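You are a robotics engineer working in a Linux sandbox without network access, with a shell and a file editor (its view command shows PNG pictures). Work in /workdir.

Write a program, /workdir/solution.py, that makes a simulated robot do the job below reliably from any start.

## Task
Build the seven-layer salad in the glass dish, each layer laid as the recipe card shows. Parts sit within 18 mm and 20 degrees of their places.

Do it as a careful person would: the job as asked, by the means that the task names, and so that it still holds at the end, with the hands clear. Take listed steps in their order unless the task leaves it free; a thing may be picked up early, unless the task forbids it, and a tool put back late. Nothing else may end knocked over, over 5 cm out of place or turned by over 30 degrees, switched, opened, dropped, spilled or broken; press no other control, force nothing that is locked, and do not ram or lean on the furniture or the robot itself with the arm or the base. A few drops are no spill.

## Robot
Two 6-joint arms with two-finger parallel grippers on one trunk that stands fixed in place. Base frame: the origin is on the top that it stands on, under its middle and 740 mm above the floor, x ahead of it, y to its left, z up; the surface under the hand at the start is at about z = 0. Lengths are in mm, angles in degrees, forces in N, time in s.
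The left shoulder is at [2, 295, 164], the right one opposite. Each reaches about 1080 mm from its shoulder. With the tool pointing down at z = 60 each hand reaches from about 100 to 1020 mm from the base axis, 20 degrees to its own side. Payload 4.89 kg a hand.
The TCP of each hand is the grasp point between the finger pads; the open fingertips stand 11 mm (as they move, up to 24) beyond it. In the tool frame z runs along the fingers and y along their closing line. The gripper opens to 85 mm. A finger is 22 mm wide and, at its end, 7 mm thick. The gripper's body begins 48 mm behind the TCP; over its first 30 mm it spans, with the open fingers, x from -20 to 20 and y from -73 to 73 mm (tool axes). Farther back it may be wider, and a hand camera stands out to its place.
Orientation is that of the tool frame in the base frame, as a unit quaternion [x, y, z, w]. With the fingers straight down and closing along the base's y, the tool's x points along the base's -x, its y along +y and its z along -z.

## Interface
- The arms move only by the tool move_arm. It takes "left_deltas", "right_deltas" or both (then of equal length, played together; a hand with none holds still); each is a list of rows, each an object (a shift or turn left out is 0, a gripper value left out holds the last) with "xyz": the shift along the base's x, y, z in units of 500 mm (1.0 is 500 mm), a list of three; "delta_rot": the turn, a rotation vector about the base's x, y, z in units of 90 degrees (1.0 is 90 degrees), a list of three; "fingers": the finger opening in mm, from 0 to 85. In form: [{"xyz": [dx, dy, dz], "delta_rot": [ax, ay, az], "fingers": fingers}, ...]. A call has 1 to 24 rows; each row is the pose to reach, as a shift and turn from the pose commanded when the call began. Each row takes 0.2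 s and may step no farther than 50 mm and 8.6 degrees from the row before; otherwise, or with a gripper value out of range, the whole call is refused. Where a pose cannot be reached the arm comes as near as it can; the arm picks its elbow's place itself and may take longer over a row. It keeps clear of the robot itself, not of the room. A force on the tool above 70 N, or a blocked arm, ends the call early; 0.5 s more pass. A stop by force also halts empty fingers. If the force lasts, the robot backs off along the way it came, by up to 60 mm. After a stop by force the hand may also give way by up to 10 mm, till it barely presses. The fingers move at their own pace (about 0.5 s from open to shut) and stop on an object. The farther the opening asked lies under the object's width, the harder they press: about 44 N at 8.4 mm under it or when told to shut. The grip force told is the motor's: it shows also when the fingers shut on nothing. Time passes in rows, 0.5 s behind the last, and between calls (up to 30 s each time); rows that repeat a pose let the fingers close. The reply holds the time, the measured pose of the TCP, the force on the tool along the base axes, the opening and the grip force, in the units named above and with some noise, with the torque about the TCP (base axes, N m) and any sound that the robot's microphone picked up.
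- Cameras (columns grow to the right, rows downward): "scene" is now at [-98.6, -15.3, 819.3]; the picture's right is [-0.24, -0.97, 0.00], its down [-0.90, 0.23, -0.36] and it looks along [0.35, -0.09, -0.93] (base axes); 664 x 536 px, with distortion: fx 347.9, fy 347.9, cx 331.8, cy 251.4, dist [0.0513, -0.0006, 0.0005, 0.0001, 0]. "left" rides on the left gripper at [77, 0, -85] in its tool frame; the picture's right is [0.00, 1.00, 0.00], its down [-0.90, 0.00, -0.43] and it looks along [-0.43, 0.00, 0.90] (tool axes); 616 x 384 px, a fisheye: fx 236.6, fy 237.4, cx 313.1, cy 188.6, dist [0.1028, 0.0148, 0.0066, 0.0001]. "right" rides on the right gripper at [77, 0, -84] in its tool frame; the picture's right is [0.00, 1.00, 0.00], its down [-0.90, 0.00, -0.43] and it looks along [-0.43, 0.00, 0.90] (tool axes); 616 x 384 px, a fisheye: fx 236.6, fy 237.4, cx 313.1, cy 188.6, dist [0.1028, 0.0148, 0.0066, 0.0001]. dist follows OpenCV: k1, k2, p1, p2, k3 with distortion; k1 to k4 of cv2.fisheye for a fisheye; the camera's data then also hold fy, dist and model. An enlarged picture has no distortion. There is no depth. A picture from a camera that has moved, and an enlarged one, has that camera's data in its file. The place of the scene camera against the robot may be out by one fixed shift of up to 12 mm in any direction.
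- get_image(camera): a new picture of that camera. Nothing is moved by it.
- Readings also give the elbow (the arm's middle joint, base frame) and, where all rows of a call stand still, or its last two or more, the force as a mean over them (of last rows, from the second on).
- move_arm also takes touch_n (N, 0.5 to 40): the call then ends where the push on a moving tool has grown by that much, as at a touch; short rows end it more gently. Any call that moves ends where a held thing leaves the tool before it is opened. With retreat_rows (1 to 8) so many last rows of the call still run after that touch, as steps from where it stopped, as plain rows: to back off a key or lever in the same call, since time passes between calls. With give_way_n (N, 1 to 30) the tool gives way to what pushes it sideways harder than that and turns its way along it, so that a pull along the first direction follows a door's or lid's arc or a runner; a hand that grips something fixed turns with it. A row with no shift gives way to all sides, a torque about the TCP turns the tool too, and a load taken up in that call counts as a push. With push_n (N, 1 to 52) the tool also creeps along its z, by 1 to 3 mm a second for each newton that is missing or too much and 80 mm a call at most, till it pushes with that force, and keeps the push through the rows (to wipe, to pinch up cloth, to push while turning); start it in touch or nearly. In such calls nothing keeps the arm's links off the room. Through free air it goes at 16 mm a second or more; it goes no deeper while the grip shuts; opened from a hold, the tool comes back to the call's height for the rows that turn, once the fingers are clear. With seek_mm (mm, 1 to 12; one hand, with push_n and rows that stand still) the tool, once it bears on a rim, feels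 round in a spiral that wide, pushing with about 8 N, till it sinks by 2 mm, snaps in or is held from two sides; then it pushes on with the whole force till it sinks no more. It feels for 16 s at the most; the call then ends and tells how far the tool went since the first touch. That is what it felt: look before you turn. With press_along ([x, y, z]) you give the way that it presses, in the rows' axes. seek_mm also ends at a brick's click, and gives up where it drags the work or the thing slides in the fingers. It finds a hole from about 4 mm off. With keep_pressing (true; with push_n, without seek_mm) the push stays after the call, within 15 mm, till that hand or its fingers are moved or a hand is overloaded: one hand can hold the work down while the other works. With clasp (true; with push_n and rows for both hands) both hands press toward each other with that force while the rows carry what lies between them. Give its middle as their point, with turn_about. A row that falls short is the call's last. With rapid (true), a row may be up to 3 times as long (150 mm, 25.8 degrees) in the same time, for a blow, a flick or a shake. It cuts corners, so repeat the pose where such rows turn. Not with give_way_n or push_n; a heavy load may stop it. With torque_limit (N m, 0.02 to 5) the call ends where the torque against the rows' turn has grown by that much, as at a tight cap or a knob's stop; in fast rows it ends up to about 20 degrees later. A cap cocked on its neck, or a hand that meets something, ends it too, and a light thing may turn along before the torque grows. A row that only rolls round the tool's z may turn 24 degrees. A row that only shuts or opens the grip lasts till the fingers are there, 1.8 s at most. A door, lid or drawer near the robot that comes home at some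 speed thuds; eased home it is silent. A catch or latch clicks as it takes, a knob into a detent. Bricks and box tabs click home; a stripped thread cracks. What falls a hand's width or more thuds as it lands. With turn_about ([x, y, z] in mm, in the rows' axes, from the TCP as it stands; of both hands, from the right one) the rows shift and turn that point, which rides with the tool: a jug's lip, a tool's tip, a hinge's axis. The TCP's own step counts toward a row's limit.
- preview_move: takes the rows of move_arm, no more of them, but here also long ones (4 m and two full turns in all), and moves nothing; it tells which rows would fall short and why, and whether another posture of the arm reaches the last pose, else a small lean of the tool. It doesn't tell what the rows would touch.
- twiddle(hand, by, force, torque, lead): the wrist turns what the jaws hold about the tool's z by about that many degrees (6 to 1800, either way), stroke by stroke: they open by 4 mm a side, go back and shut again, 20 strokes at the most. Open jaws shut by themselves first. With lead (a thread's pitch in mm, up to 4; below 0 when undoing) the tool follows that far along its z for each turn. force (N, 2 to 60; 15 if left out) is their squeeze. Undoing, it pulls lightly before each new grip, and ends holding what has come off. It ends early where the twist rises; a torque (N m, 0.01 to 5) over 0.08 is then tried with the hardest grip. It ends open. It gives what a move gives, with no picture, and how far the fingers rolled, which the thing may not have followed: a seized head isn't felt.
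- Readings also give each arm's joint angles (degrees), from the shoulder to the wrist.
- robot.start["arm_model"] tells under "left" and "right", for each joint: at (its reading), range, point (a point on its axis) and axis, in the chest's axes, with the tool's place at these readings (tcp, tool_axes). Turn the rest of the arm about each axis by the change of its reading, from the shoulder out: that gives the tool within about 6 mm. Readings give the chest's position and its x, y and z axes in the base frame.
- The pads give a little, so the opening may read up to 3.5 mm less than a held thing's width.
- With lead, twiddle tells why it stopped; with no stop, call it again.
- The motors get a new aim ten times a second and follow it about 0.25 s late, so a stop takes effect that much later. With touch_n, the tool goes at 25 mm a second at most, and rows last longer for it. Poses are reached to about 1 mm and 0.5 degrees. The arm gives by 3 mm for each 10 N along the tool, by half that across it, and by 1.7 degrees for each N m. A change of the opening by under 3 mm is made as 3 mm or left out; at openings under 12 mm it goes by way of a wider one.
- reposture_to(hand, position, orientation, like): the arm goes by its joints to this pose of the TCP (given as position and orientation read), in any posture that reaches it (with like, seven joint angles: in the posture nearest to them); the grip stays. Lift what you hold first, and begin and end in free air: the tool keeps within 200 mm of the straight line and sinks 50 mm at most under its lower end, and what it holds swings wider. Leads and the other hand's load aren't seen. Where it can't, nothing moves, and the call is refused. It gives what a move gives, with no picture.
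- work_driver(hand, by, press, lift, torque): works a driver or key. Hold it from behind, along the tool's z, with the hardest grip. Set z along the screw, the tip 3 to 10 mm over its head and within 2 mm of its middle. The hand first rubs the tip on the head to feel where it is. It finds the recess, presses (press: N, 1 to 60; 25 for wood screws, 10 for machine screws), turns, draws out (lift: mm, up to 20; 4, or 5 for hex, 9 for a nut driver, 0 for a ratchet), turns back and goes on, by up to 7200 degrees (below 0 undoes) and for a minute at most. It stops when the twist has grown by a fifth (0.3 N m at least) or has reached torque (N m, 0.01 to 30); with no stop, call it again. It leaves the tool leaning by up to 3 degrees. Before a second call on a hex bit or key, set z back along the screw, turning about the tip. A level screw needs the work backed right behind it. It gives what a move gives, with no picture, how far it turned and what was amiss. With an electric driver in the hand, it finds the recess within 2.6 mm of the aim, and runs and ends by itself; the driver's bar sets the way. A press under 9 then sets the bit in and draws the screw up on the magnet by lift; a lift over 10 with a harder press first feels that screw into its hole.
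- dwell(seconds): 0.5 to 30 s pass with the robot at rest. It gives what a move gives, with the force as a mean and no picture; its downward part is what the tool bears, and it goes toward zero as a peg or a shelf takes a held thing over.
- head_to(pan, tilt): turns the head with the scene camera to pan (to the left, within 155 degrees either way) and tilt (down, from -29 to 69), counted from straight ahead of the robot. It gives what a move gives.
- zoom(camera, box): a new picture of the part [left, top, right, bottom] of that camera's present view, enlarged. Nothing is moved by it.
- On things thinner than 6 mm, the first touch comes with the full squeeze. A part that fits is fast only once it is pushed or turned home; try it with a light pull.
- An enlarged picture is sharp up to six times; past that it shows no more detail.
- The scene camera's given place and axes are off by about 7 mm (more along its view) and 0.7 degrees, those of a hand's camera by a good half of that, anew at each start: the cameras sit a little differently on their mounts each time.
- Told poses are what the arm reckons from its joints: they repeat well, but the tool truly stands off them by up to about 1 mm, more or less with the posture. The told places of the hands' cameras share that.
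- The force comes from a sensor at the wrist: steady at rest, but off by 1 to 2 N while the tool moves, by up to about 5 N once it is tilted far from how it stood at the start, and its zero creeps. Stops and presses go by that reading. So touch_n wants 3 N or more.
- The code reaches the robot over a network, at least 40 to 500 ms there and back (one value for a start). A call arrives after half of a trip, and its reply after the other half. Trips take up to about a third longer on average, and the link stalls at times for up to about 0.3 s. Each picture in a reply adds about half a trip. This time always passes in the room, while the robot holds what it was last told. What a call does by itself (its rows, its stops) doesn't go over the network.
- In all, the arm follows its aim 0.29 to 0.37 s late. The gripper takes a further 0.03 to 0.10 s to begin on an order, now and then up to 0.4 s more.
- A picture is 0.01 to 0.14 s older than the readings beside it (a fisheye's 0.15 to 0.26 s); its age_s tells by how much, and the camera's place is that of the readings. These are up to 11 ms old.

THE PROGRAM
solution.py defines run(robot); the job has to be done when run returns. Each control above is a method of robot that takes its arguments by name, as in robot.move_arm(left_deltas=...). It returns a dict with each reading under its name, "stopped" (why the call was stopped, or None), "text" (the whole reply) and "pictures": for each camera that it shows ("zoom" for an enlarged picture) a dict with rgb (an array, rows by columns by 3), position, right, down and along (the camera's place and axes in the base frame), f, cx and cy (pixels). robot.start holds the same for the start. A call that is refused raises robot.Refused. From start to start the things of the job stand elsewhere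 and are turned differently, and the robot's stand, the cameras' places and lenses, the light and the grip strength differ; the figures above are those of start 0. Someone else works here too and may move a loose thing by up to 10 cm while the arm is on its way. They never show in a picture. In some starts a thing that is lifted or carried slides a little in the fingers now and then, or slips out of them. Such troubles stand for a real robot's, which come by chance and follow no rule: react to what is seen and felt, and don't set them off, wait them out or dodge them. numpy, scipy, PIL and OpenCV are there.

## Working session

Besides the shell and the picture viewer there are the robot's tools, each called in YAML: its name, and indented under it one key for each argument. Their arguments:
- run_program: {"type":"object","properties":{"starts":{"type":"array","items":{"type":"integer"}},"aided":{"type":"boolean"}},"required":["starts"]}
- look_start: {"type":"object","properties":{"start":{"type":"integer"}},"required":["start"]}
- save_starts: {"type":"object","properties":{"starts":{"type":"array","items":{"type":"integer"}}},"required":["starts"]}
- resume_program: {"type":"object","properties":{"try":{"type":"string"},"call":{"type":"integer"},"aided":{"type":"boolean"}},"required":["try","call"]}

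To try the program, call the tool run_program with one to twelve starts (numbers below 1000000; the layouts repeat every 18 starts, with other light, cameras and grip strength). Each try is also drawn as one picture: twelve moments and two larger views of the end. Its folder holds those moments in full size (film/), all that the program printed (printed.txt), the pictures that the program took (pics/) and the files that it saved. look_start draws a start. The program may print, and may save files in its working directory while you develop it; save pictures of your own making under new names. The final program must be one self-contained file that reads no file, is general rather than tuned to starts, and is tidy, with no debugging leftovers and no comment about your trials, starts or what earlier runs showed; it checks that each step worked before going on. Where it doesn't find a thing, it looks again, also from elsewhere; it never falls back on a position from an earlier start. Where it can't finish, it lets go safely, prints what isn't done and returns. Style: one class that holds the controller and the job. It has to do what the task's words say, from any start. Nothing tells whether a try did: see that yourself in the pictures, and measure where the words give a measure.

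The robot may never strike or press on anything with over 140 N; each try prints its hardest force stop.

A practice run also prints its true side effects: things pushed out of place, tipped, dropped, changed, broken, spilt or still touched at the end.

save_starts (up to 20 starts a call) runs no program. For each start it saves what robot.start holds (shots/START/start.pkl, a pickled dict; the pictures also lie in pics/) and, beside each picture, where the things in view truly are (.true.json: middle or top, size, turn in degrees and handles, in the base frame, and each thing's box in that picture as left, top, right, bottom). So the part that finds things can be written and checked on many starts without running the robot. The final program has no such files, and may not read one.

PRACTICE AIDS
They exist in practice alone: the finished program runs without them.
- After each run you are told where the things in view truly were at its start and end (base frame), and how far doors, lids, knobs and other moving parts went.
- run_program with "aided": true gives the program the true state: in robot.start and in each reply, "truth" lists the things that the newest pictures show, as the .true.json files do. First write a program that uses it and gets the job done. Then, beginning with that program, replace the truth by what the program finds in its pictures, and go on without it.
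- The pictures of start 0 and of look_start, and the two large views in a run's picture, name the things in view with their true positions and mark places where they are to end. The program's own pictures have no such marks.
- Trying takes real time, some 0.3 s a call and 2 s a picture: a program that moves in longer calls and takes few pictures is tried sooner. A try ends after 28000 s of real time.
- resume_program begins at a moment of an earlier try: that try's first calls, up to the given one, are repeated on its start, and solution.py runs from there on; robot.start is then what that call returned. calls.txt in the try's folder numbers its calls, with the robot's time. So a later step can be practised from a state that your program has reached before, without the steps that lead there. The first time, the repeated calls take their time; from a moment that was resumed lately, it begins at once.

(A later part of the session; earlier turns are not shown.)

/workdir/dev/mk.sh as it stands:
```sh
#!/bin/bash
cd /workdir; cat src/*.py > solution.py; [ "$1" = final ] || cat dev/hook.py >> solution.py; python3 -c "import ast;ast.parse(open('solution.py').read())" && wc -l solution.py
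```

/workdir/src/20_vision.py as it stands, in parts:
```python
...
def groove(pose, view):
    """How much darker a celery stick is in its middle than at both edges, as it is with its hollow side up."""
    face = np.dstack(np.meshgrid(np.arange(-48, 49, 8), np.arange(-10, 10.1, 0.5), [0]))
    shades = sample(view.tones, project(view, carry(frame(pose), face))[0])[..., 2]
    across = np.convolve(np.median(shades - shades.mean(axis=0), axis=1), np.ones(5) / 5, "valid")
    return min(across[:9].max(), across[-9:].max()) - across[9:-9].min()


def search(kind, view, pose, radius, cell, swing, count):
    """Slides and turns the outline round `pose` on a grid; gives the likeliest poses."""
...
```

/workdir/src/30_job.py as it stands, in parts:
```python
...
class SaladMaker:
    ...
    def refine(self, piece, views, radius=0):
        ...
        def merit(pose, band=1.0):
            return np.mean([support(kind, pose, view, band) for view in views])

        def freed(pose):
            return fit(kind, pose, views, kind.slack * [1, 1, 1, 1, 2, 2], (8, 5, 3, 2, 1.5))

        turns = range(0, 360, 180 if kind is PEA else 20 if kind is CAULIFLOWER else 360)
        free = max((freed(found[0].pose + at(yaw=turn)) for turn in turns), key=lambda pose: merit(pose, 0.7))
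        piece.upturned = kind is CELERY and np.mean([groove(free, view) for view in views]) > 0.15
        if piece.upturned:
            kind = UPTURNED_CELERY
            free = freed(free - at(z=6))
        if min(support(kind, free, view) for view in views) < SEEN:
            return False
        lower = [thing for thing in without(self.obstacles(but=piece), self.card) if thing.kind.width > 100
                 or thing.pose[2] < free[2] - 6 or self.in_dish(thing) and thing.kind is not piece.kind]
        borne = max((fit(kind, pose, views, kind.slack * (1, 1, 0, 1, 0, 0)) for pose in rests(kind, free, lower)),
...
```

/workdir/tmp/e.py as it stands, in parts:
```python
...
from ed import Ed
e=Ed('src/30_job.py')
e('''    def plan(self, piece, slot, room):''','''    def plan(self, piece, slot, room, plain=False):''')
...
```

View /workdir/tmp/a.png

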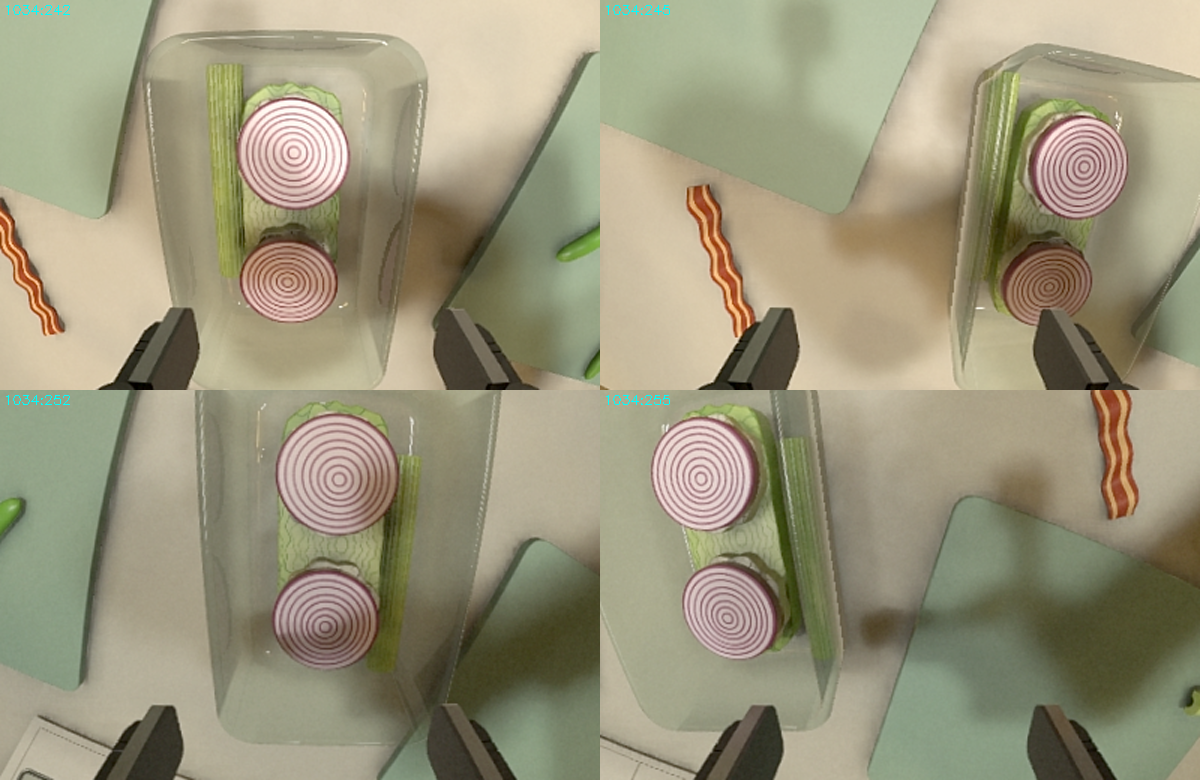

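```bash
cd /workdir; python3 - <<'E'
def sub(f,a,b):
    s=open(f).read(); assert s.count(a)==1,(a,s.count(a)); open(f,'w').write(s.replace(a,b))
sub('src/30_job.py','np.mean([groove(free, view) for view in views]) > 0.15','max(groove(free, view) for view in views) > 0.17')
E
cd dev; cat > e_slip.py <<'E'
from lab import *
import re
for f in sorted(glob.glob('/workdir/runs/*/trace.txt')):
    L=open(f).read().split('\n')
    for i,l in enumerate(L):
        m=re.search(r"the ([a-z ]+) slipped out",l)
        if not m or 'SETBACK' not in l: continue
        call=int(l.split()[0]); t=int(l.split()[1])
        g=[x for x in L[:i] if ' fingers ' in x]
        tg=(call-int(g[-1].split()[0]),t-int(g[-1].split()[1])) if g else None
        nxt=[x for x in L[i+1:i+8] if 'STRAY' in x or ' laid ' in x or 'inspect ' in x]
        print(f.split('/')[-2],call,m[1],tg,re.sub(r'\s+',' ',nxt[0])[:110] if nxt else '')
E
python3 e_slip.py; ls ../runs | wc -l
```

```text
011_start1015 248 celery (6, 6)  258 381 inspect True at [327.4 207.1 18. -78.4 -0. -0. ] ERR [-0.6 0.1 0. ] yaw -0.4 tilt 0/0
011_start1015 299 celery (1, 2)  306 451 inspect True at [270.6 334.1 18. 74.4 -0. -0. ] ERR [0.6 2.1 0. ] yaw 0.4 tilt 0/0
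013_start1013 295 celery (3, 3)  301 369 inspect True at [349.1 123.4 18. 90.3 0. -0. ] ERR [0.1 0.4 0. ] yaw -0.7 tilt 0/0
013_start1013 439 pea pod (2, 3)  450 532 inspect True at [ 260.3 -486.7 17.5 79.6 0. -0. ] ERR [-0.7 0.3 -0.5] yaw -0.4 tilt 0/0
013_start1014 237 celery (2, 3)  248 289 inspect True at [282.3 287.6 18. 80.8 0. -0. ] ERR [-0.7 0.6 0. ] yaw 0.8 tilt 0/0
015_start1020 316 pea pod (7, 7)  322 440 inspect True at [ 248.2 -399.1 17.5 1.9 0. -0. ] ERR [ 2.2 -0.1 -0.5] yaw -0.1 tilt 0/0
015_start1021 38 lettuce (2, 2)  61 89 inspect True at [416.9 305.9 24.4 8.8 1.3 0.2] ERR [ 0.9 -2.1 2.4] yaw -0.2 tilt 1/0
015_start1021 444 pea pod (2, 2)  451 477 inspect True at [ 281.8 -522.6 5.5 5.2 0. -0. ] ERR [ 0.8 1.4 -0.5] yaw 0.2 tilt 0/180
015_start1021 484 pea pod (2, 2)  491 507 inspect True at [ 283.2 -521.3 5.5 5.8 0. -0. ] ERR [ 1.2 0.7 -0.5] yaw 0.8 tilt 0/180
015_start1021 539 pea pod (2, 2)  546 542 inspect True at [ 284.9 -521.3 5.5 5.1 0. -0. ] ERR [ 2.9 0.7 -0.5] yaw 0.1 tilt 0/180
015_start1021 579 pea pod (2, 2)  590 573 inspect True at [ 281.8 -520.5 5.5 3.4 0. -0. ] ERR [-1.2 0.5 -0.5] yaw 0.4 tilt 0/180
015_start1021 617 pea pod (2, 2)  628 633 inspect True at [ 282.1 -521.3 5.5 2.6 0. -0. ] ERR [-0.9 -0.3 -0.5] yaw -0.4 tilt 0/180
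015_start1021 673 pea pod (2, 2) 
020_start1034 214 celery (28, 40)  217 342 STRAY at [266.4 56.5 35.9 21.6 14.6 -33. ] ERR [ 2.4 -0.5 23.9] yaw 1.6 tilt 36/0
020_start1035 213 celery (7, 8)  235 302 inspect True at [277.8 367.3 18. -91. 0. -0. ] ERR [-0.2 -0.7 0. ] yaw 0.0 tilt 0/0
020_start1037 194 onion (7, 6)  197 274 laid [ -34.7 0.3 -180. ] ERR [ 0.4 0.1 -0.5] yaw 0.0 tilt 0/0
020_start1037 524 cheddar (7, 7)  534 644 inspect True at [ 337.6 -316.8 22.3 108.6 0.1 13.7] ERR [ 0.6 -0.8 -0.7] yaw -0.4 tilt 14/14
020_start1037 542 cheddar (2, 3)  553 674 inspect True at [ 340. -315.7 21.7 108.2 0. 12.5] ERR [ 0. 0.3 -0.3] yaw -0.8 tilt 12/13
020_start1037 561 cheddar (2, 2)  572 706 inspect True at [ 342.4 -315.5 21.2 108.3 -0.2 11.3] ERR [ 0.4 -0.5 -0.8] yaw 0.3 tilt 11/12
020_start1040 384 cheddar (7, 9)  396 592 inspect True at [ 298.5 -232.2 16. 76.9 0. -0. ] ERR [-0.5 -1.2 0. ] yaw -0.1 tilt 0/0
020_start1043 43 lettuce (7, 8)  68 92 inspect True at [365.7 76.2 10. 93.3 0. -0. ] ERR [ 0.7 -0.8 -0. ] yaw -0.7 tilt 0/0
024_start1046 380 cheddar (10, 10)  393 506 inspect True at [311.7 -62.3 4. 2.8 0. -0. ] ERR [ 0.7 -0.3 0. ] yaw -0.2 tilt 0/0
024_start1047 369 cheddar (7, 7)  372 455 STRAY at [258.8 -39.1 63. 85.3 0. 0. ] ERR [-36.2 95.9 12. ] yaw 5.3 tilt 0/35
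024_start1048 193 celery (7, 10)  196 306 STRAY at [211.7 -69.5 84.8 3.1 -6.3 0. ] ERR [ 0.7 -0.5 12.8] yaw 0.1 tilt 6/163
024_start1049 69 cauliflower (2, 2)  79 103 inspect True at [428.2 71.9 18. 49.6 0. -0. ] ERR [-0.8 -1.1 0. ] yaw -0.4 tilt 0/0
024_start1050 368 cheddar (3, 5)  378 636 inspect True at [ 372.6 -409.2 16. 78.6 0. -0. ] ERR [0.6 0.8 0. ] yaw 0.6 tilt 0/0
024_start1050 387 cheddar (3, 5)  397 673 inspect True at [ 371.5 -408.7 16. 79. 0. -0. ] ERR [-0.5 1.3 0. ] yaw 0.0 tilt 0/0
024_start1053 43 lettuce (7, 6)  68 90 inspect True at [288.6 211.8 22. 1.1 0. -0. ] ERR [ 0.6 -0.2 0. ] yaw -0.9 tilt 0/0
024_start1053 229 onion (10, 8)  232 266 laid [-35.8 0.5 -0. ] ERR [-0.7 -0.2 -0.5] yaw 0.0 tilt 0/0
025_start1048 39 celery (13, 28)  50 434 inspect True at [200. 221. 18. -79.1 0. -0. ] ERR [0. 1. 0.] yaw -0.1 tilt 0/0
028_start1055 253 celery (3, 4)  263 349 inspect True at [233.6 223.6 18. -61.7 0. -0. ] ERR [0.6 0.6 0. ] yaw 0.3 tilt 0/0
028_start1055 306 pea pod (3, 4)  316 423 inspect True at [ 245.3 -323.3 17.5 -7.5 0. -0. ] ERR [ 0.3 -0.3 -0.5] yaw 0.5 tilt 0/0
028_start1062 137 onion (10, 7)  140 177 laid [ -35.5 2.4 -179.8] ERR [ 0.3 0.6 -0.5] yaw 0.0 tilt 0/0
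028_start1062 367 cheddar (10, 8)  370 448 laid [-0.3 -1. 1.1] ERR [-0.8 0.9 0. ] yaw -0.9 tilt 0/0
028_start1063 43 lettuce (7, 7)  65 102 inspect True at [388.9 480.4 22. 87.4 0. -0. ] ERR [0.9 0.4 0. ] yaw -0.6 tilt 0/0
028_start1067 367 cheddar (7, 8)  370 493 STRAY at [330.3 -91.7 85.8 2.6 3.1 0.8] ERR [0.3 0.3 1.8] yaw -0.4 tilt 3/0
029_start1048 64 celery (7, 9)  77 480 inspect True at [179.9 83.3 18. -41.2 0. -0. ] ERR [ 0.9 -2.7 0. ] yaw -0.2 tilt 0/175
87
```

```bash
cd /workdir; dev/mk.sh final; cp -r src tmp/src_030; grep -n "truth\|open(\|pickle" solution.py
```

```text
1335 solution.py
```

run_program:
  starts: [1068,1069,1070,1071,1072,1073,1074,1075,1076,1077,1078,1079]
  aided: false

```text
start 1068: the program ran to its end; ended at 655 s after 445 calls; force stops 0; side effects: none; picture: runs/030_start1068/film.png
truly, at the start (base frame, mm): glass dish middle [234.0, -50.0, 40.0], turned -97.0 degrees; iceberg slab middle [354.0, 334.0, 22.0], turned -99.0 degrees; cauliflower slice middle [348.0, 199.0, 18.0], turned 170.0 degrees; cauliflower slice middle [202.0, 158.0, 18.0], turned -134.0 degrees; onion slice middle [374.0, -225.0, 17.0], turned 128.0 degrees; onion slice middle [177.0, -251.0, 17.0], turned -56.0 degrees; celery stick middle [283.0, 287.0, 18.0], turned -100.0 degrees; celery stick middle [189.0, 296.0, 18.0], turned -133.0 degrees; pea pod middle [372.0, -295.0, 18.0], turned -96.0 degrees; pea pod middle [198.0, -351.0, 18.0], turned -87.0 degrees; pea pod middle [243.0, -450.0, 18.0], turned 82.0 degrees; cheddar slice middle [373.0, -410.0, 16.0], turned 78.0 degrees; bacon rasher middle [287.0, -272.0, 16.0], turned 88.0 degrees; bacon rasher middle [80.0, 142.0, 10.0], turned -171.0 degrees; recipe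 card middle [539.0, -17.0, 133.0], turned -90.0 degrees; prep board middle [271.0, -310.0, 6.0], turned -89.0 degrees
truly, at the end (base frame, mm): glass dish middle [234.0, -50.0, 40.0], turned -97.0 degrees; iceberg slab middle [233.0, -50.0, 16.0], turned -98.0 degrees; cauliflower slice middle [239.0, -15.0, 32.0], turned -98.0 degrees; cauliflower slice middle [229.0, -86.0, 32.0], turned -98.0 degrees; onion slice middle [228.0, -85.0, 42.0], turned 121.0 degrees; onion slice middle [238.0, -14.0, 42.0], turned -64.0 degrees; celery stick middle [251.0, -51.0, 53.0], turned -97.0 degrees; celery stick middle [216.0, -47.0, 53.0], turned -97.0 degrees; pea pod middle [238.0, -8.0, 64.0], turned -97.0 degrees; pea pod middle [231.0, -89.0, 64.0], turned -97.0 degrees; pea pod middle [234.0, -48.0, 64.0], turned -96.0 degrees; cheddar slice middle [231.0, -51.0, 74.0], turned 83.0 degrees; bacon rasher middle [252.0, -53.0, 82.0], turned 83.0 degrees; bacon rasher middle [216.0, -47.0, 82.0], turned -97.0 degrees

start 1069: the program ran to its end; ended at 779 s after 594 calls; force stops 0; side effects: salad bacon1 broken; picture: runs/030_start1069/film.png
truly, at the start (base frame, mm): glass dish middle [259.0, -26.0, 40.0], turned -10.0 degrees; iceberg slab middle [427.0, 229.0, 22.0], turned -67.0 degrees; cauliflower slice middle [414.0, 93.0, 18.0], turned 77.0 degrees; cauliflower slice middle [285.0, 136.0, 18.0], turned 10.0 degrees; onion slice middle [399.0, -187.0, 17.0], turned 141.0 degrees; onion slice middle [225.0, -207.0, 17.0], turned 97.0 degrees; celery stick middle [338.0, 257.0, 18.0], turned -91.0 degrees; celery stick middle [270.0, 333.0, 18.0], turned -107.0 degrees; pea pod middle [246.0, -296.0, 18.0], turned -96.0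 degrees; pea pod middle [263.0, -347.0, 18.0], turned -76.0 degrees; pea pod middle [322.0, -231.0, 18.0], turned 179.0 degrees; cheddar slice middle [399.0, -355.0, 16.0], turned -91.0 degrees; bacon rasher middle [272.0, -460.0, 12.0], turned 7.0 degrees; bacon rasher middle [177.0, 287.0, 11.0], turned 45.0 degrees; recipe card middle [594.0, -45.0, 133.0], turned -90.0 degrees; prep board middle [329.0, 209.0, 6.0], turned -90.0 degrees
truly, at the end (base frame, mm): glass dish middle [259.0, -26.0, 40.0], turned -10.0 degrees; iceberg slab middle [259.0, -26.0, 16.0], turned -10.0 degrees; cauliflower slice middle [294.0, -31.0, 32.0], turned -12.0 degrees; cauliflower slice middle [225.0, -20.0, 32.0], turned -8.0 degrees; onion slice middle [294.0, -32.0, 42.0], turned 131.0 degrees; onion slice middle [223.0, -19.0, 42.0], turned 87.0 degrees; celery stick middle [257.0, -43.0, 53.0], turned -10.0 degrees; celery stick middle [260.0, -8.0, 53.0], turned 170.0 degrees; cheddar slice middle [259.0, -26.0, 74.0], turned -10.0 degrees; bacon rasher middle [261.0, -7.0, 82.0], turned -10.0 degrees; bacon rasher middle [254.0, -43.0, 82.0], turned -10.0 degrees
Setback: the fingers missed the cauliflower.
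Setback: the fingers missed the cheddar.
Setback: the left hand has no free grip on the bacon.
Setback: stopped in row 6 (right hand): the held thing left the tool; the commanded pose is now the measured one.
Setback: the bacon slipped out.
Setback: the fingers missed the bacon.
Setback: the fingers missed the bacon.

start 1070: the program ran to its end; ended at 667 s after 468 calls; force stops 0; side effects: none; picture: runs/030_start1070/film.png
truly, at the start (base frame, mm): glass dish middle [261.0, 15.0, 40.0], turned -160.0 degrees; iceberg slab middle [409.0, 354.0, 22.0], turned -109.0 degrees; cauliflower slice middle [421.0, 138.0, 18.0], turned 78.0 degrees; cauliflower slice middle [264.0, 154.0, 18.0], turned -97.0 degrees; onion slice middle [425.0, -132.0, 17.0], turned 32.0 degrees; onion slice middle [272.0, -112.0, 14.0], turned 93.0 degrees; celery stick middle [328.0, 318.0, 18.0], turned -91.0 degrees; celery stick middle [272.0, 419.0, 17.0], turned -80.0 degrees; pea pod middle [327.0, -197.0, 18.0], turned 55.0 degrees; pea pod middle [246.0, -300.0, 18.0], turned -88.0 degrees; pea pod middle [237.0, -370.0, 18.0], turned 110.0 degrees; cheddar slice middle [436.0, -323.0, 16.0], turned 28.0 degrees; bacon rasher middle [325.0, -305.0, 16.0], turned -89.0 degrees; bacon rasher middle [131.0, 202.0, 4.0], turned -150.0 degrees; recipe card middle [590.0, 39.0, 133.0], turned -93.0 degrees; prep board middle [319.0, -260.0, 6.0], turned -90.0 degrees
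truly, at the end (base frame, mm): glass dish middle [261.0, 15.0, 40.0], turned -160.0 degrees; iceberg slab middle [261.0, 15.0, 16.0], turned -161.0 degrees; cauliflower slice middle [295.0, 27.0, 32.0], turned 19.0 degrees; cauliflower slice middle [228.0, 3.0, 32.0], turned 19.0 degrees; onion slice middle [294.0, 27.0, 42.0], turned 51.0 degrees; onion slice middle [227.0, 3.0, 42.0], turned 83.0 degrees; celery stick middle [266.0, -3.0, 53.0], turned -160.0 degrees; celery stick middle [253.0, 32.0, 53.0], turned -160.0 degrees; pea pod middle [222.0, 0.0, 64.0], turned 20.0 degrees; pea pod middle [301.0, 28.0, 64.0], turned 19.0 degrees; pea pod middle [262.0, 15.0, 64.0], turned 20.0 degrees; cheddar slice middle [257.0, 13.0, 74.0], turned 20.0 degrees; bacon rasher middle [252.0, 33.0, 82.0], turned -160.0 degrees; bacon rasher middle [266.0, -1.0, 82.0], turned -160.0 degrees
Setback: the fingers missed the pea pod.

start 1071: the program ran to its end; ended at 529 s after 441 calls; force stops 0; side effects: none; picture: runs/030_start1071/film.png
truly, at the start (base frame, mm): glass dish middle [200.0, 17.0, 40.0], turned -3.0 degrees; iceberg slab middle [386.0, 435.0, 22.0], turned 21.0 degrees; cauliflower slice middle [339.0, 280.0, 18.0], turned -114.0 degrees; cauliflower slice middle [395.0, 178.0, 15.0], turned -9.0 degrees; onion slice middle [305.0, -114.0, 17.0], turned 22.0 degrees; onion slice middle [211.0, -115.0, 17.0], turned 123.0 degrees; celery stick middle [278.0, 368.0, 18.0], turned -91.0 degrees; celery stick middle [223.0, 362.0, 18.0], turned -89.0 degrees; pea pod middle [199.0, -223.0, 18.0], turned -91.0 degrees; pea pod middle [203.0, -277.0, 18.0], turned -83.0 degrees; pea pod middle [212.0, -351.0, 18.0],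 turned 34.0 degrees; cheddar slice middle [387.0, -341.0, 16.0], turned 35.0 degrees; bacon rasher middle [282.0, -276.0, 16.0], turned -84.0 degrees; bacon rasher middle [5.0, 193.0, 4.0], turned -103.0 degrees; recipe card middle [558.0, 99.0, 133.0], turned -90.0 degrees; prep board middle [269.0, 320.0, 6.0], turned -90.0 degrees
truly, at the end (base frame, mm): glass dish middle [200.0, 17.0, 40.0], turned -3.0 degrees; iceberg slab middle [200.0, 17.0, 16.0], turned -3.0 degrees; cauliflower slice middle [165.0, 20.0, 32.0], turned -5.0 degrees; cauliflower slice middle [237.0, 16.0, 32.0], turned -5.0 degrees; onion slice middle [164.0, 19.0, 42.0], turned 18.0 degrees; onion slice middle [235.0, 11.0, 42.0], turned 120.0 degrees; celery stick middle [203.0, 34.0, 53.0], turned -3.0 degrees; celery stick middle [200.0, -1.0, 53.0], turned -4.0 degrees; pea pod middle [158.0, 20.0, 64.0], turned -4.0 degrees; pea pod middle [242.0, 13.0, 64.0], turned -3.0 degrees; pea pod middle [200.0, 17.0, 64.0], turned -4.0 degrees; cheddar slice middle [199.0, 15.0, 74.0], turned -3.0 degrees; bacon rasher middle [202.0, 34.0, 82.0], turned -4.0 degrees; bacon rasher middle [200.0, -1.0, 82.0], turned 177.0 degrees
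Setback: the onion slipped out.

start 1072: the program ran to its end; ended at 647 s after 442 calls; force stops 0; side effects: none; picture: runs/030_start1072/film.png
truly, at the start (base frame, mm): glass dish middle [293.0, 21.0, 40.0], turned -92.0 degrees; iceberg slab middle [428.0, 328.0, 22.0], turned 175.0 degrees; cauliflower slice middle [386.0, 178.0, 18.0], turned -70.0 degrees; cauliflower slice middle [303.0, 184.0, 18.0], turned -86.0 degrees; onion slice middle [347.0, -177.0, 17.0], turned -4.0 degrees; onion slice middle [398.0, -256.0, 17.0], turned 23.0 degrees; celery stick middle [328.0, 318.0, 18.0], turned -91.0 degrees; celery stick middle [273.0, 312.0, 18.0], turned -89.0 degrees; pea pod middle [276.0, -187.0, 18.0], turned 5.0 degrees; pea pod middle [239.0, -295.0, 18.0], turned -87.0 degrees; pea pod middle [263.0, -363.0, 18.0], turned 173.0 degrees; cheddar slice middle [399.0, -395.0, 16.0], turned -67.0 degrees; bacon rasher middle [318.0, -299.0, 16.0], turned -88.0 degrees; bacon rasher middle [164.0, 134.0, 4.0], turned -100.0 degrees; recipe card middle [549.0, -62.0, 133.0], turned -89.0 degrees; prep board middle [312.0, -254.0, 6.0], turned -89.0 degrees
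truly, at the end (base frame, mm): glass dish middle [293.0, 21.0, 40.0], turned -92.0 degrees; iceberg slab middle [293.0, 20.0, 16.0], turned 88.0 degrees; cauliflower slice middle [294.0, 56.0, 32.0], turned -94.0 degrees; cauliflower slice middle [292.0, -15.0, 32.0], turned -93.0 degrees; onion slice middle [295.0, 57.0, 42.0], turned -6.0 degrees; onion slice middle [292.0, -15.0, 42.0], turned 61.0 degrees; celery stick middle [276.0, 21.0, 53.0], turned -92.0 degrees; celery stick middle [312.0, 20.0, 53.0], turned -92.0 degrees; pea pod middle [295.0, 63.0, 64.0], turned -92.0 degrees; pea pod middle [291.0, -19.0, 64.0], turned -92.0 degrees; pea pod middle [295.0, 21.0, 64.0], turned -92.0 degrees; cheddar slice middle [294.0, 22.0, 74.0], turned -92.0 degrees; bacon rasher middle [312.0, 21.0, 82.0], turned -92.0 degrees; bacon rasher middle [276.0, 22.0, 82.0], turned -92.0 degrees

start 1073: the program ran to its end; ended at 623 s after 452 calls; force stops 0; side effects: none; picture: runs/030_start1073/film.png
truly, at the start (base frame, mm): glass dish middle [251.0, -81.0, 40.0], turned -26.0 degrees; iceberg slab middle [438.0, 242.0, 22.0], turned -28.0 degrees; cauliflower slice middle [402.0, 107.0, 18.0], turned -20.0 degrees; cauliflower slice middle [267.0, 78.0, 18.0], turned -125.0 degrees; onion slice middle [366.0, -250.0, 17.0], turned -46.0 degrees; onion slice middle [227.0, -253.0, 17.0], turned 58.0 degrees; celery stick middle [328.0, 218.0, 18.0], turned -91.0 degrees; celery stick middle [235.0, 225.0, 18.0], turned -61.0 degrees; pea pod middle [245.0, -323.0, 18.0], turned -98.0 degrees; pea pod middle [328.0, -479.0, 18.0], turned 108.0 degrees; pea pod middle [253.0, -375.0, 18.0], turned -126.0 degrees; cheddar slice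 middle [396.0, -386.0, 16.0], turned -93.0 degrees; bacon rasher middle [322.0, -384.0, 16.0], turned -91.0 degrees; bacon rasher middle [146.0, 239.0, 4.0], turned -106.0 degrees; recipe card middle [595.0, -50.0, 133.0], turned -91.0 degrees; prep board middle [317.0, -339.0, 6.0], turned -92.0 degrees
truly, at the end (base frame, mm): glass dish middle [251.0, -81.0, 40.0], turned -26.0 degrees; iceberg slab middle [251.0, -81.0, 16.0], turned -26.0 degrees; cauliflower slice middle [284.0, -97.0, 32.0], turned -27.0 degrees; cauliflower slice middle [219.0, -65.0, 32.0], turned -27.0 degrees; onion slice middle [284.0, -97.0, 42.0], turned -72.0 degrees; onion slice middle [217.0, -66.0, 42.0], turned 32.0 degrees; celery stick middle [243.0, -98.0, 53.0], turned -26.0 degrees; celery stick middle [261.0, -65.0, 53.0], turned -25.0 degrees; pea pod middle [252.0, -82.0, 64.0], turned -25.0 degrees; pea pod middle [214.0, -63.0, 64.0], turned -25.0 degrees; pea pod middle [291.0, -98.0, 64.0], turned -25.0 degrees; cheddar slice middle [250.0, -81.0, 74.0], turned -26.0 degrees; bacon rasher middle [257.0, -64.0, 82.0], turned -25.0 degrees; bacon rasher middle [243.0, -97.0, 82.0], turned -26.0 degrees
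Setback: the pea pod is no longer where it was seen.

start 1074: the program ran to its end; ended at 644 s after 441 calls; force stops 0; side effects: none; picture: runs/030_start1074/film.png
truly, at the start (base frame, mm): glass dish middle [251.0, -84.0, 40.0], turned 8.0 degrees; iceberg slab middle [431.0, 208.0, 22.0], turned 167.0 degrees; cauliflower slice middle [350.0, 75.0, 18.0], turned 86.0 degrees; cauliflower slice middle [255.0, 50.0, 18.0], turned 59.0 degrees; onion slice middle [432.0, -233.0, 17.0], turned 64.0 degrees; onion slice middle [300.0, -225.0, 17.0], turned -102.0 degrees; celery stick middle [320.0, 318.0, 17.0], turned 100.0 degrees; celery stick middle [273.0, 212.0, 18.0], turned -89.0 degrees; pea pod middle [246.0, -346.0, 18.0], turned -96.0 degrees; pea pod middle [246.0, -400.0, 18.0], turned -88.0 degrees; pea pod middle [322.0, -426.0, 18.0], turned 176.0 degrees; cheddar slice middle [442.0, -390.0, 15.0], turned -33.0 degrees; bacon rasher middle [337.0, -305.0, 16.0], turned -1.0 degrees; bacon rasher middle [91.0, 154.0, 4.0], turned 58.0 degrees; recipe card middle [586.0, -71.0, 133.0], turned -89.0 degrees; prep board middle [319.0, 170.0, 6.0], turned -90.0 degrees
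truly, at the end (base frame, mm): glass dish middle [251.0, -85.0, 40.0], turned 8.0 degrees; iceberg slab middle [252.0, -85.0, 16.0], turned -173.0 degrees; cauliflower slice middle [216.0, -90.0, 32.0], turned 7.0 degrees; onion slice middle [287.0, -80.0, 42.0], turned 73.0 degrees; onion slice middle [214.0, -90.0, 42.0], turned -94.0 degrees; celery stick middle [249.0, -67.0, 53.0], turned -172.0 degrees; celery stick middle [255.0, -103.0, 53.0], turned -172.0 degrees; pea pod middle [295.0, -80.0, 64.0], turned 8.0 degrees; pea pod middle [251.0, -86.0, 64.0], turned 8.0 degrees; pea pod middle [210.0, -91.0, 64.0], turned 8.0 degrees; cheddar slice middle [252.0, -85.0, 74.0], turned 7.0 degrees; bacon rasher middle [248.0, -67.0, 82.0], turned 8.0 degrees; bacon rasher middle [253.0, -104.0, 82.0], turned 8.0 degrees

start 1075: the program ran to its end; ended at 710 s after 475 calls; force stops 0; side effects: none; picture: runs/030_start1075/film.png
truly, at the start (base frame, mm): glass dish middle [346.0, -66.0, 40.0], turned -88.0 degrees; iceberg slab middle [415.0, 313.0, 22.0], turned 9.0 degrees; cauliflower slice middle [404.0, 116.0, 18.0], turned 74.0 degrees; cauliflower slice middle [285.0, 125.0, 18.0], turned 9.0 degrees; onion slice middle [405.0, -234.0, 17.0], turned 174.0 degrees; onion slice middle [225.0, -276.0, 17.0], turned -21.0 degrees; celery stick middle [318.0, 242.0, 18.0], turned -85.0 degrees; celery stick middle [264.0, 231.0, 18.0], turned -83.0 degrees; pea pod middle [259.0, -367.0, 18.0], turned 38.0 degrees; pea pod middle [281.0, -523.0, 6.0], turned -85.0 degrees; pea pod middle [367.0, -499.0, 18.0], turned -97.0 degrees; cheddar slice middle [437.0, -389.0, 16.0], turned -129.0 degrees; bacon rasher middle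 [325.0, -405.0, 16.0], turned -89.0 degrees; bacon rasher middle [170.0, 304.0, 13.0], turned -153.0 degrees; recipe card middle [565.0, -85.0, 133.0], turned -93.0 degrees; prep board middle [319.0, -360.0, 6.0], turned -90.0 degrees
truly, at the end (base frame, mm): glass dish middle [346.0, -66.0, 40.0], turned -88.0 degrees; iceberg slab middle [346.0, -67.0, 16.0], turned 92.0 degrees; cauliflower slice middle [347.0, -103.0, 32.0], turned -90.0 degrees; cauliflower slice middle [344.0, -31.0, 32.0], turned -90.0 degrees; onion slice middle [347.0, -102.0, 42.0], turned 176.0 degrees; onion slice middle [344.0, -30.0, 42.0], turned -19.0 degrees; celery stick middle [364.0, -66.0, 53.0], turned -89.0 degrees; celery stick middle [328.0, -65.0, 53.0], turned -88.0 degrees; pea pod middle [349.0, -107.0, 64.0], turned -88.0 degrees; pea pod middle [346.0, -66.0, 64.0], turned -89.0 degrees; pea pod middle [345.0, -24.0, 64.0], turned -89.0 degrees; cheddar slice middle [348.0, -67.0, 74.0], turned -89.0 degrees; bacon rasher middle [329.0, -66.0, 82.0], turned -88.0 degrees; bacon rasher middle [364.0, -67.0, 82.0], turned -88.0 degrees
Setback: the fingers missed the celery.

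start 1076: the program ran to its end; ended at 525 s after 492 calls; force stops 0; side effects: none; picture: runs/030_start1076/film.png
truly, at the start (base frame, mm): glass dish middle [237.0, -38.0, 40.0], turned -86.0 degrees; iceberg slab middle [392.0, 275.0, 21.0], turned 26.0 degrees; cauliflower slice middle [335.0, 128.0, 18.0], turned -70.0 degrees; cauliflower slice middle [241.0, 135.0, 18.0], turned 48.0 degrees; onion slice middle [339.0, -187.0, 17.0], turned -163.0 degrees; onion slice middle [175.0, -216.0, 17.0], turned -177.0 degrees; celery stick middle [183.0, 304.0, 18.0], turned 91.0 degrees; celery stick middle [223.0, 262.0, 18.0], turned -89.0 degrees; pea pod middle [181.0, -284.0, 18.0], turned -75.0 degrees; pea pod middle [196.0, -350.0, 18.0], turned -88.0 degrees; pea pod middle [226.0, -432.0, 18.0], turned -167.0 degrees; cheddar slice middle [352.0, -313.0, 16.0], turned 72.0 degrees; bacon rasher middle [275.0, -355.0, 16.0], turned -89.0 degrees; bacon rasher middle [-33.0, 135.0, 4.0], turned 118.0 degrees; recipe card middle [519.0, -58.0, 133.0], turned -90.0 degrees; prep board middle [269.0, -310.0, 6.0], turned -90.0 degrees
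truly, at the end (base frame, mm): glass dish middle [237.0, -38.0, 40.0], turned -86.0 degrees; iceberg slab middle [237.0, -38.0, 16.0], turned 94.0 degrees; cauliflower slice middle [234.0, -3.0, 32.0], turned -87.0 degrees; cauliflower slice middle [239.0, -74.0, 32.0], turned -87.0 degrees; celery stick middle [255.0, -37.0, 53.0], turned 94.0 degrees; celery stick middle [220.0, -39.0, 53.0], turned -87.0 degrees; pea pod middle [235.0, 4.0, 64.0], turned -86.0 degrees; pea pod middle [241.0, -79.0, 64.0], turned -86.0 degrees; cheddar slice middle [236.0, -38.0, 74.0], turned 94.0 degrees; bacon rasher middle [254.0, -37.0, 82.0], turned -86.0 degrees; bacon rasher middle [218.0, -39.0, 82.0], turned 95.0 degrees

start 1077: the program ran to its end; ended at 542 s after 461 calls; force stops 0; side effects: none; picture: runs/030_start1077/film.png
truly, at the start (base frame, mm): glass dish middle [260.0, -48.0, 40.0], turned 0.0 degrees; iceberg slab middle [388.0, 312.0, 21.0], turned -12.0 degrees; cauliflower slice middle [301.0, 83.0, 18.0], turned 48.0 degrees; cauliflower slice middle [391.0, 192.0, 15.0], turned -129.0 degrees; onion slice middle [338.0, -193.0, 17.0], turned -116.0 degrees; onion slice middle [245.0, -239.0, 17.0], turned 9.0 degrees; celery stick middle [230.0, 348.0, 6.0], turned 1.0 degrees; celery stick middle [219.0, 233.0, 18.0], turned -89.0 degrees; pea pod middle [202.0, -310.0, 18.0], turned -90.0 degrees; pea pod middle [208.0, -364.0, 18.0], turned -82.0 degrees; pea pod middle [204.0, -429.0, 18.0], turned -50.0 degrees; cheddar slice middle [361.0, -353.0, 16.0], turned -85.0 degrees; bacon rasher middle [292.0, -429.0, 16.0], turned 104.0 degrees; bacon rasher middle [124.0, 245.0, 12.0], turned -18.0 degrees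; recipe card middle [547.0, -31.0, 133.0], turned -89.0 degrees; prep board middle [276.0, -317.0, 6.0], turned -84.0 degrees
truly, at the end (base frame, mm): glass dish middle [260.0, -48.0, 40.0], turned 0.0 degrees; iceberg slab middle [259.0, -44.0, 16.0], turned 3.0 degrees; cauliflower slice middle [225.0, -49.0, 32.0], turned -1.0 degrees; cauliflower slice middle [297.0, -47.0, 32.0], turned -2.0 degrees; onion slice middle [224.0, -48.0, 42.0], turned 9.0 degrees; celery stick middle [260.0, -31.0, 53.0], turned 0.0 degrees; celery stick middle [261.0, -66.0, 53.0], turned 0.0 degrees; pea pod middle [218.0, -48.0, 64.0], turned 0.0 degrees; pea pod middle [301.0, -48.0, 64.0], turned 1.0 degrees; pea pod middle [260.0, -48.0, 64.0], turned 1.0 degrees; cheddar slice middle [260.0, -48.0, 74.0], turned 0.0 degrees; bacon rasher middle [258.0, -30.0, 82.0], turned -180.0 degrees; bacon rasher middle [260.0, -66.0, 82.0], turned 0.0 degrees
Setback: the lettuce slipped out.

start 1078: the program ran to its end; ended at 610 s after 496 calls; force stops 0; side effects: none; picture: runs/030_start1078/film.png
truly, at the start (base frame, mm): glass dish middle [236.0, -106.0, 40.0], turned -88.0 degrees; iceberg slab middle [401.0, 215.0, 22.0], turned -89.0 degrees; cauliflower slice middle [376.0, 46.0, 18.0], turned -169.0 degrees; cauliflower slice middle [267.0, 78.0, 18.0], turned -125.0 degrees; onion slice middle [356.0, -236.0, 17.0], turned 88.0 degrees; onion slice middle [275.0, -276.0, 17.0], turned 56.0 degrees; celery stick middle [328.0, 218.0, 18.0], turned -91.0 degrees; celery stick middle [273.0, 212.0, 18.0], turned -89.0 degrees; pea pod middle [260.0, -342.0, 18.0], turned 102.0 degrees; pea pod middle [323.0, -527.0, 6.0], turned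 83.0 degrees; pea pod middle [226.0, -473.0, 18.0], turned 83.0 degrees; cheddar slice middle [442.0, -480.0, 15.0], turned 1.0 degrees; bacon rasher middle [325.0, -405.0, 16.0], turned -89.0 degrees; bacon rasher middle [120.0, 204.0, 4.0], turned 150.0 degrees; recipe card middle [566.0, -32.0, 133.0], turned -87.0 degrees; prep board middle [319.0, 170.0, 6.0], turned -90.0 degrees
truly, at the end (base frame, mm): glass dish middle [236.0, -106.0, 40.0], turned -88.0 degrees; iceberg slab middle [236.0, -107.0, 16.0], turned -88.0 degrees; cauliflower slice middle [238.0, -143.0, 32.0], turned -89.0 degrees; cauliflower slice middle [235.0, -70.0, 32.0], turned -89.0 degrees; onion slice middle [233.0, -70.0, 42.0], turned 91.0 degrees; onion slice middle [237.0, -141.0, 42.0], turned 58.0 degrees; celery stick middle [254.0, -106.0, 53.0], turned -88.0 degrees; celery stick middle [218.0, -107.0, 53.0], turned -88.0 degrees; pea pod middle [239.0, -148.0, 64.0], turned -88.0 degrees; pea pod middle [235.0, -64.0, 64.0], turned -88.0 degrees; pea pod middle [236.0, -106.0, 64.0], turned -88.0 degrees; cheddar slice middle [236.0, -106.0, 74.0], turned -88.0 degrees; bacon rasher middle [254.0, -105.0, 82.0], turned -88.0 degrees; bacon rasher middle [218.0, -106.0, 82.0], turned 92.0 degrees
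Setback: the pea pod cannot be brought to the dish.

start 1079: the program ran to its end; ended at 696 s after 593 calls; force stops 0; side effects: none; picture: runs/030_start1079/film.png
truly, at the start (base frame, mm): glass dish middle [281.0, 115.0, 40.0], turned -90.0 degrees; iceberg slab middle [411.0, 480.0, 22.0], turned 64.0 degrees; cauliflower slice middle [354.0, 280.0, 18.0], turned -106.0 degrees; cauliflower slice middle [237.0, 289.0, 18.0], turned 164.0 degrees; onion slice middle [395.0, -91.0, 17.0], turned -95.0 degrees; onion slice middle [311.0, -97.0, 17.0], turned 63.0 degrees; celery stick middle [323.0, 418.0, 18.0], turned -88.0 degrees; celery stick middle [253.0, 409.0, 18.0], turned -91.0 degrees; pea pod middle [251.0, -157.0, 18.0], turned -101.0 degrees; pea pod middle [248.0, -297.0, 18.0], turned -37.0 degrees; pea pod middle [320.0, -15.0, 6.0], turned -94.0 degrees; cheddar slice middle [437.0, -236.0, 15.0], turned -13.0 degrees; bacon rasher middle [324.0, -223.0, 16.0], turned -94.0 degrees; bacon rasher middle [182.0, 474.0, 4.0], turned 94.0 degrees; recipe card middle [595.0, 89.0, 133.0], turned -90.0 degrees; prep board middle [317.0, 369.0, 6.0], turned -87.0 degrees
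truly, at the end (base frame, mm): glass dish middle [281.0, 115.0, 40.0], turned -90.0 degrees; iceberg slab middle [281.0, 114.0, 16.0], turned 89.0 degrees; cauliflower slice middle [280.0, 150.0, 32.0], turned -92.0 degrees; cauliflower slice middle [280.0, 79.0, 32.0], turned -92.0 degrees; onion slice middle [280.0, 79.0, 42.0], turned -95.0 degrees; celery stick middle [298.0, 115.0, 53.0], turned -91.0 degrees; celery stick middle [263.0, 115.0, 53.0], turned -90.0 degrees; pea pod middle [280.0, 73.0, 64.0], turned -90.0 degrees; pea pod middle [281.0, 114.0, 64.0], turned -90.0 degrees; pea pod middle [281.0, 157.0, 64.0], turned -90.0 degrees; cheddar slice middle [280.0, 117.0, 74.0], turned 90.0 degrees; bacon rasher middle [263.0, 115.0, 82.0], turned -90.0 degrees; bacon rasher middle [299.0, 114.0, 82.0], turned 90.0 degrees
Setback: the fingers missed the celery.
Setback: the right hand has no free grip on the bacon.
```

View /workdir/runs/030_start1069/film.png

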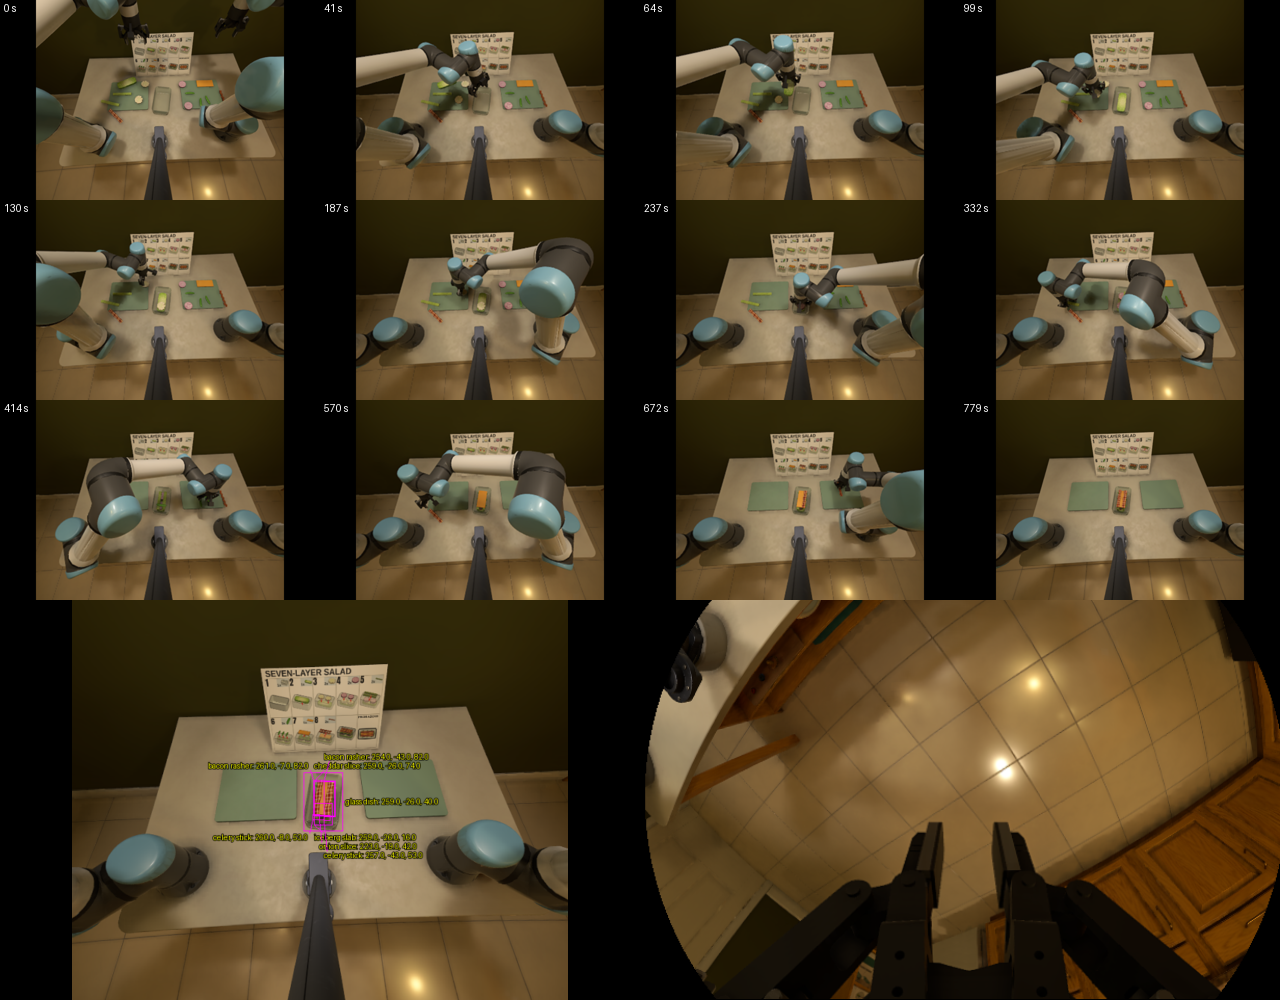

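```bash
cd /workdir/runs/030_start1069; ls; ls pics | tail -30; sed -n 440,594p calls.txt | cut -c1-140 | grep -v preview | head -120
```

```text
calls.txt
film
film.png
pics
printed.txt
solution.py
551_right.json
551_right.png
557_right.json
557_right.png
572_right.json
572_right.png
575_right.json
575_right.png
578_right.json
578_right.png
592_left.json
592_left.png
595_left.json
595_left.png
598_left.json
598_left.png
611_right.json
611_right.png
614_right.json
614_right.png
617_right.json
617_right.png
624_right.json
624_right.png
628_right.json
628_right.png
634_right.json
634_right.png
641_right.json
641_right.png
459 583.2 s move_arm
460 583.4 s get_image
461 586.0 s move_arm
462 588.0 s move_arm
463 589.4 s move_arm
464 590.9 s move_arm
465 592.5 s move_arm
466 592.7 s get_image
469 596.0 s move_arm
470 596.2 s get_image
472 597.9 s move_arm
473 600.9 s move_arm
474 601.1 s get_image
475 603.4 s move_arm
476 604.8 s move_arm
477 606.2 s move_arm
478 607.9 s move_arm
480 609.3 s move_arm
481 609.5 s get_image
483 615.1 s move_arm
484 616.5 s move_arm
485 620.6 s move_arm
487 625.4 s move_arm
488 625.6 s get_image
490 629.6 s move_arm
491 629.8 s get_image
493 636.6 s move_arm
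494 639.2 s move_arm
495 643.2 s move_arm
497 646.3 s move_arm
498 646.5 s get_image
500 648.7 s move_arm
501 648.8 s get_image
503 651.4 s move_arm
504 651.6 s get_image
505 654.2 s move_arm
506 656.2 s move_arm
507 657.8 s move_arm
508 659.2 s move_arm
509 660.9 s move_arm
510 661.1 s get_image
514 664.1 s move_arm
517 666.1 s move_arm
518 668.1 s move_arm
519 671.8 s move_arm
520 673.0 s dwell
521 675.2 s move_arm
523 676.8 s move_arm
524 677.0 s get_image
526 679.1 s move_arm
527 679.3 s get_image
529 681.4 s move_arm
530 681.6 s get_image
531 684.1 s move_arm
532 686.1 s move_arm
533 687.6 s move_arm
534 688.8 s dwell
535 690.2 s move_arm
536 692.4 s move_arm
538 697.9 s move_arm
539 698.9 s move_arm
540 702.9 s move_arm
542 707.6 s move_arm
543 707.8 s get_image
545 710.9 s move_arm
546 711.0 s get_image
548 713.1 s move_arm
549 713.3 s get_image
550 715.9 s move_arm
551 717.9 s move_arm
552 719.3 s move_arm
553 720.5 s dwell
554 722.0 s move_arm
555 724.2 s move_arm
557 729.5 s move_arm
558 731.7 s move_arm
559 735.8 s move_arm
561 738.4 s move_arm
562 738.6 s get_image
564 740.7 s move_arm
565 740.9 s get_image
567 743.0 s move_arm
568 743.1 s get_image
569 745.7 s move_arm
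570 747.7 s move_arm
571 749.1 s move_arm
572 750.6 s move_arm
573 752.2 s move_arm
574 752.4 s get_image
577 755.5 s move_arm
578 755.6 s get_image
580 757.5 s move_arm
581 758.7 s dwell
582 761.9 s move_arm
583 763.1 s dwell
584 763.3 s get_image
585 765.8 s move_arm
586 767.2 s move_arm
587 768.6 s move_arm
588 770.2 s move_arm
590 771.7 s move_arm
591 771.9 s get_image
593 777.6 s move_arm
594 778.8 s move_arm
```

```bash
cd /workdir; dev/mk.sh
```

```text
1428 solution.py
```

run_program:
  starts: [1069]
  aided: true

```text
start 1069: the program ran to its end; ended at 1032 s after 753 calls; force stops 0; side effects: none; picture: runs/031_start1069/film.png
truly, at the start (base frame, mm): glass dish middle [259.0, -26.0, 40.0], turned -10.0 degrees; iceberg slab middle [427.0, 229.0, 22.0], turned -67.0 degrees; cauliflower slice middle [414.0, 93.0, 18.0], turned 77.0 degrees; cauliflower slice middle [285.0, 136.0, 18.0], turned 10.0 degrees; onion slice middle [399.0, -187.0, 17.0], turned 141.0 degrees; onion slice middle [225.0, -207.0, 17.0], turned 97.0 degrees; celery stick middle [338.0, 257.0, 18.0], turned -91.0 degrees; celery stick middle [270.0, 333.0, 18.0], turned -107.0 degrees; pea pod middle [246.0, -296.0, 18.0], turned -96.0 degrees; pea pod middle [263.0, -347.0, 18.0], turned -76.0 degrees; pea pod middle [322.0, -231.0, 18.0], turned 179.0 degrees; cheddar slice middle [399.0, -355.0, 16.0], turned -91.0 degrees; bacon rasher middle [272.0, -460.0, 12.0], turned 7.0 degrees; bacon rasher middle [177.0, 287.0, 11.0], turned 45.0 degrees; recipe card middle [594.0, -45.0, 133.0], turned -90.0 degrees; prep board middle [329.0, 209.0, 6.0], turned -90.0 degrees
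truly, at the end (base frame, mm): glass dish middle [259.0, -26.0, 40.0], turned -10.0 degrees; iceberg slab middle [259.0, -26.0, 16.0], turned -10.0 degrees; cauliflower slice middle [294.0, -33.0, 32.0], turned -12.0 degrees; cauliflower slice middle [225.0, -20.0, 32.0], turned -9.0 degrees; onion slice middle [293.0, -32.0, 42.0], turned 131.0 degrees; onion slice middle [222.0, -20.0, 42.0], turned 87.0 degrees; celery stick middle [255.0, -44.0, 53.0], turned -10.0 degrees; celery stick middle [259.0, -7.0, 53.0], turned 170.0 degrees; cheddar slice middle [259.0, -26.0, 74.0], turned -10.0 degrees; bacon rasher middle [358.0, -303.0, 16.0], turned -1.0 degrees; bacon rasher middle [254.0, -43.0, 82.0], turned -10.0 degrees
Setback: the fingers missed the cheddar.
Setback: the left hand has no free grip on the bacon.
Setback: stopped in row 6 (right hand): the held thing left the tool; the commanded pose is now the measured one.
Setback: the fingers missed the bacon.
Setback: the fingers missed the bacon.
Setback: the fingers missed the bacon.
Setback: the fingers missed the bacon.
Setback: the fingers missed the bacon.
Setback: the fingers missed the bacon.
Setback: the fingers missed the bacon.
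Setback: the fingers missed the bacon.
Setback: the fingers missed the bacon.
Setback: the fingers missed the bacon.
Setback: the fingers missed the bacon.
Setback: the fingers missed the bacon.
Setback: the fingers missed the bacon.
Not done: the bacon layer and those above it.
```

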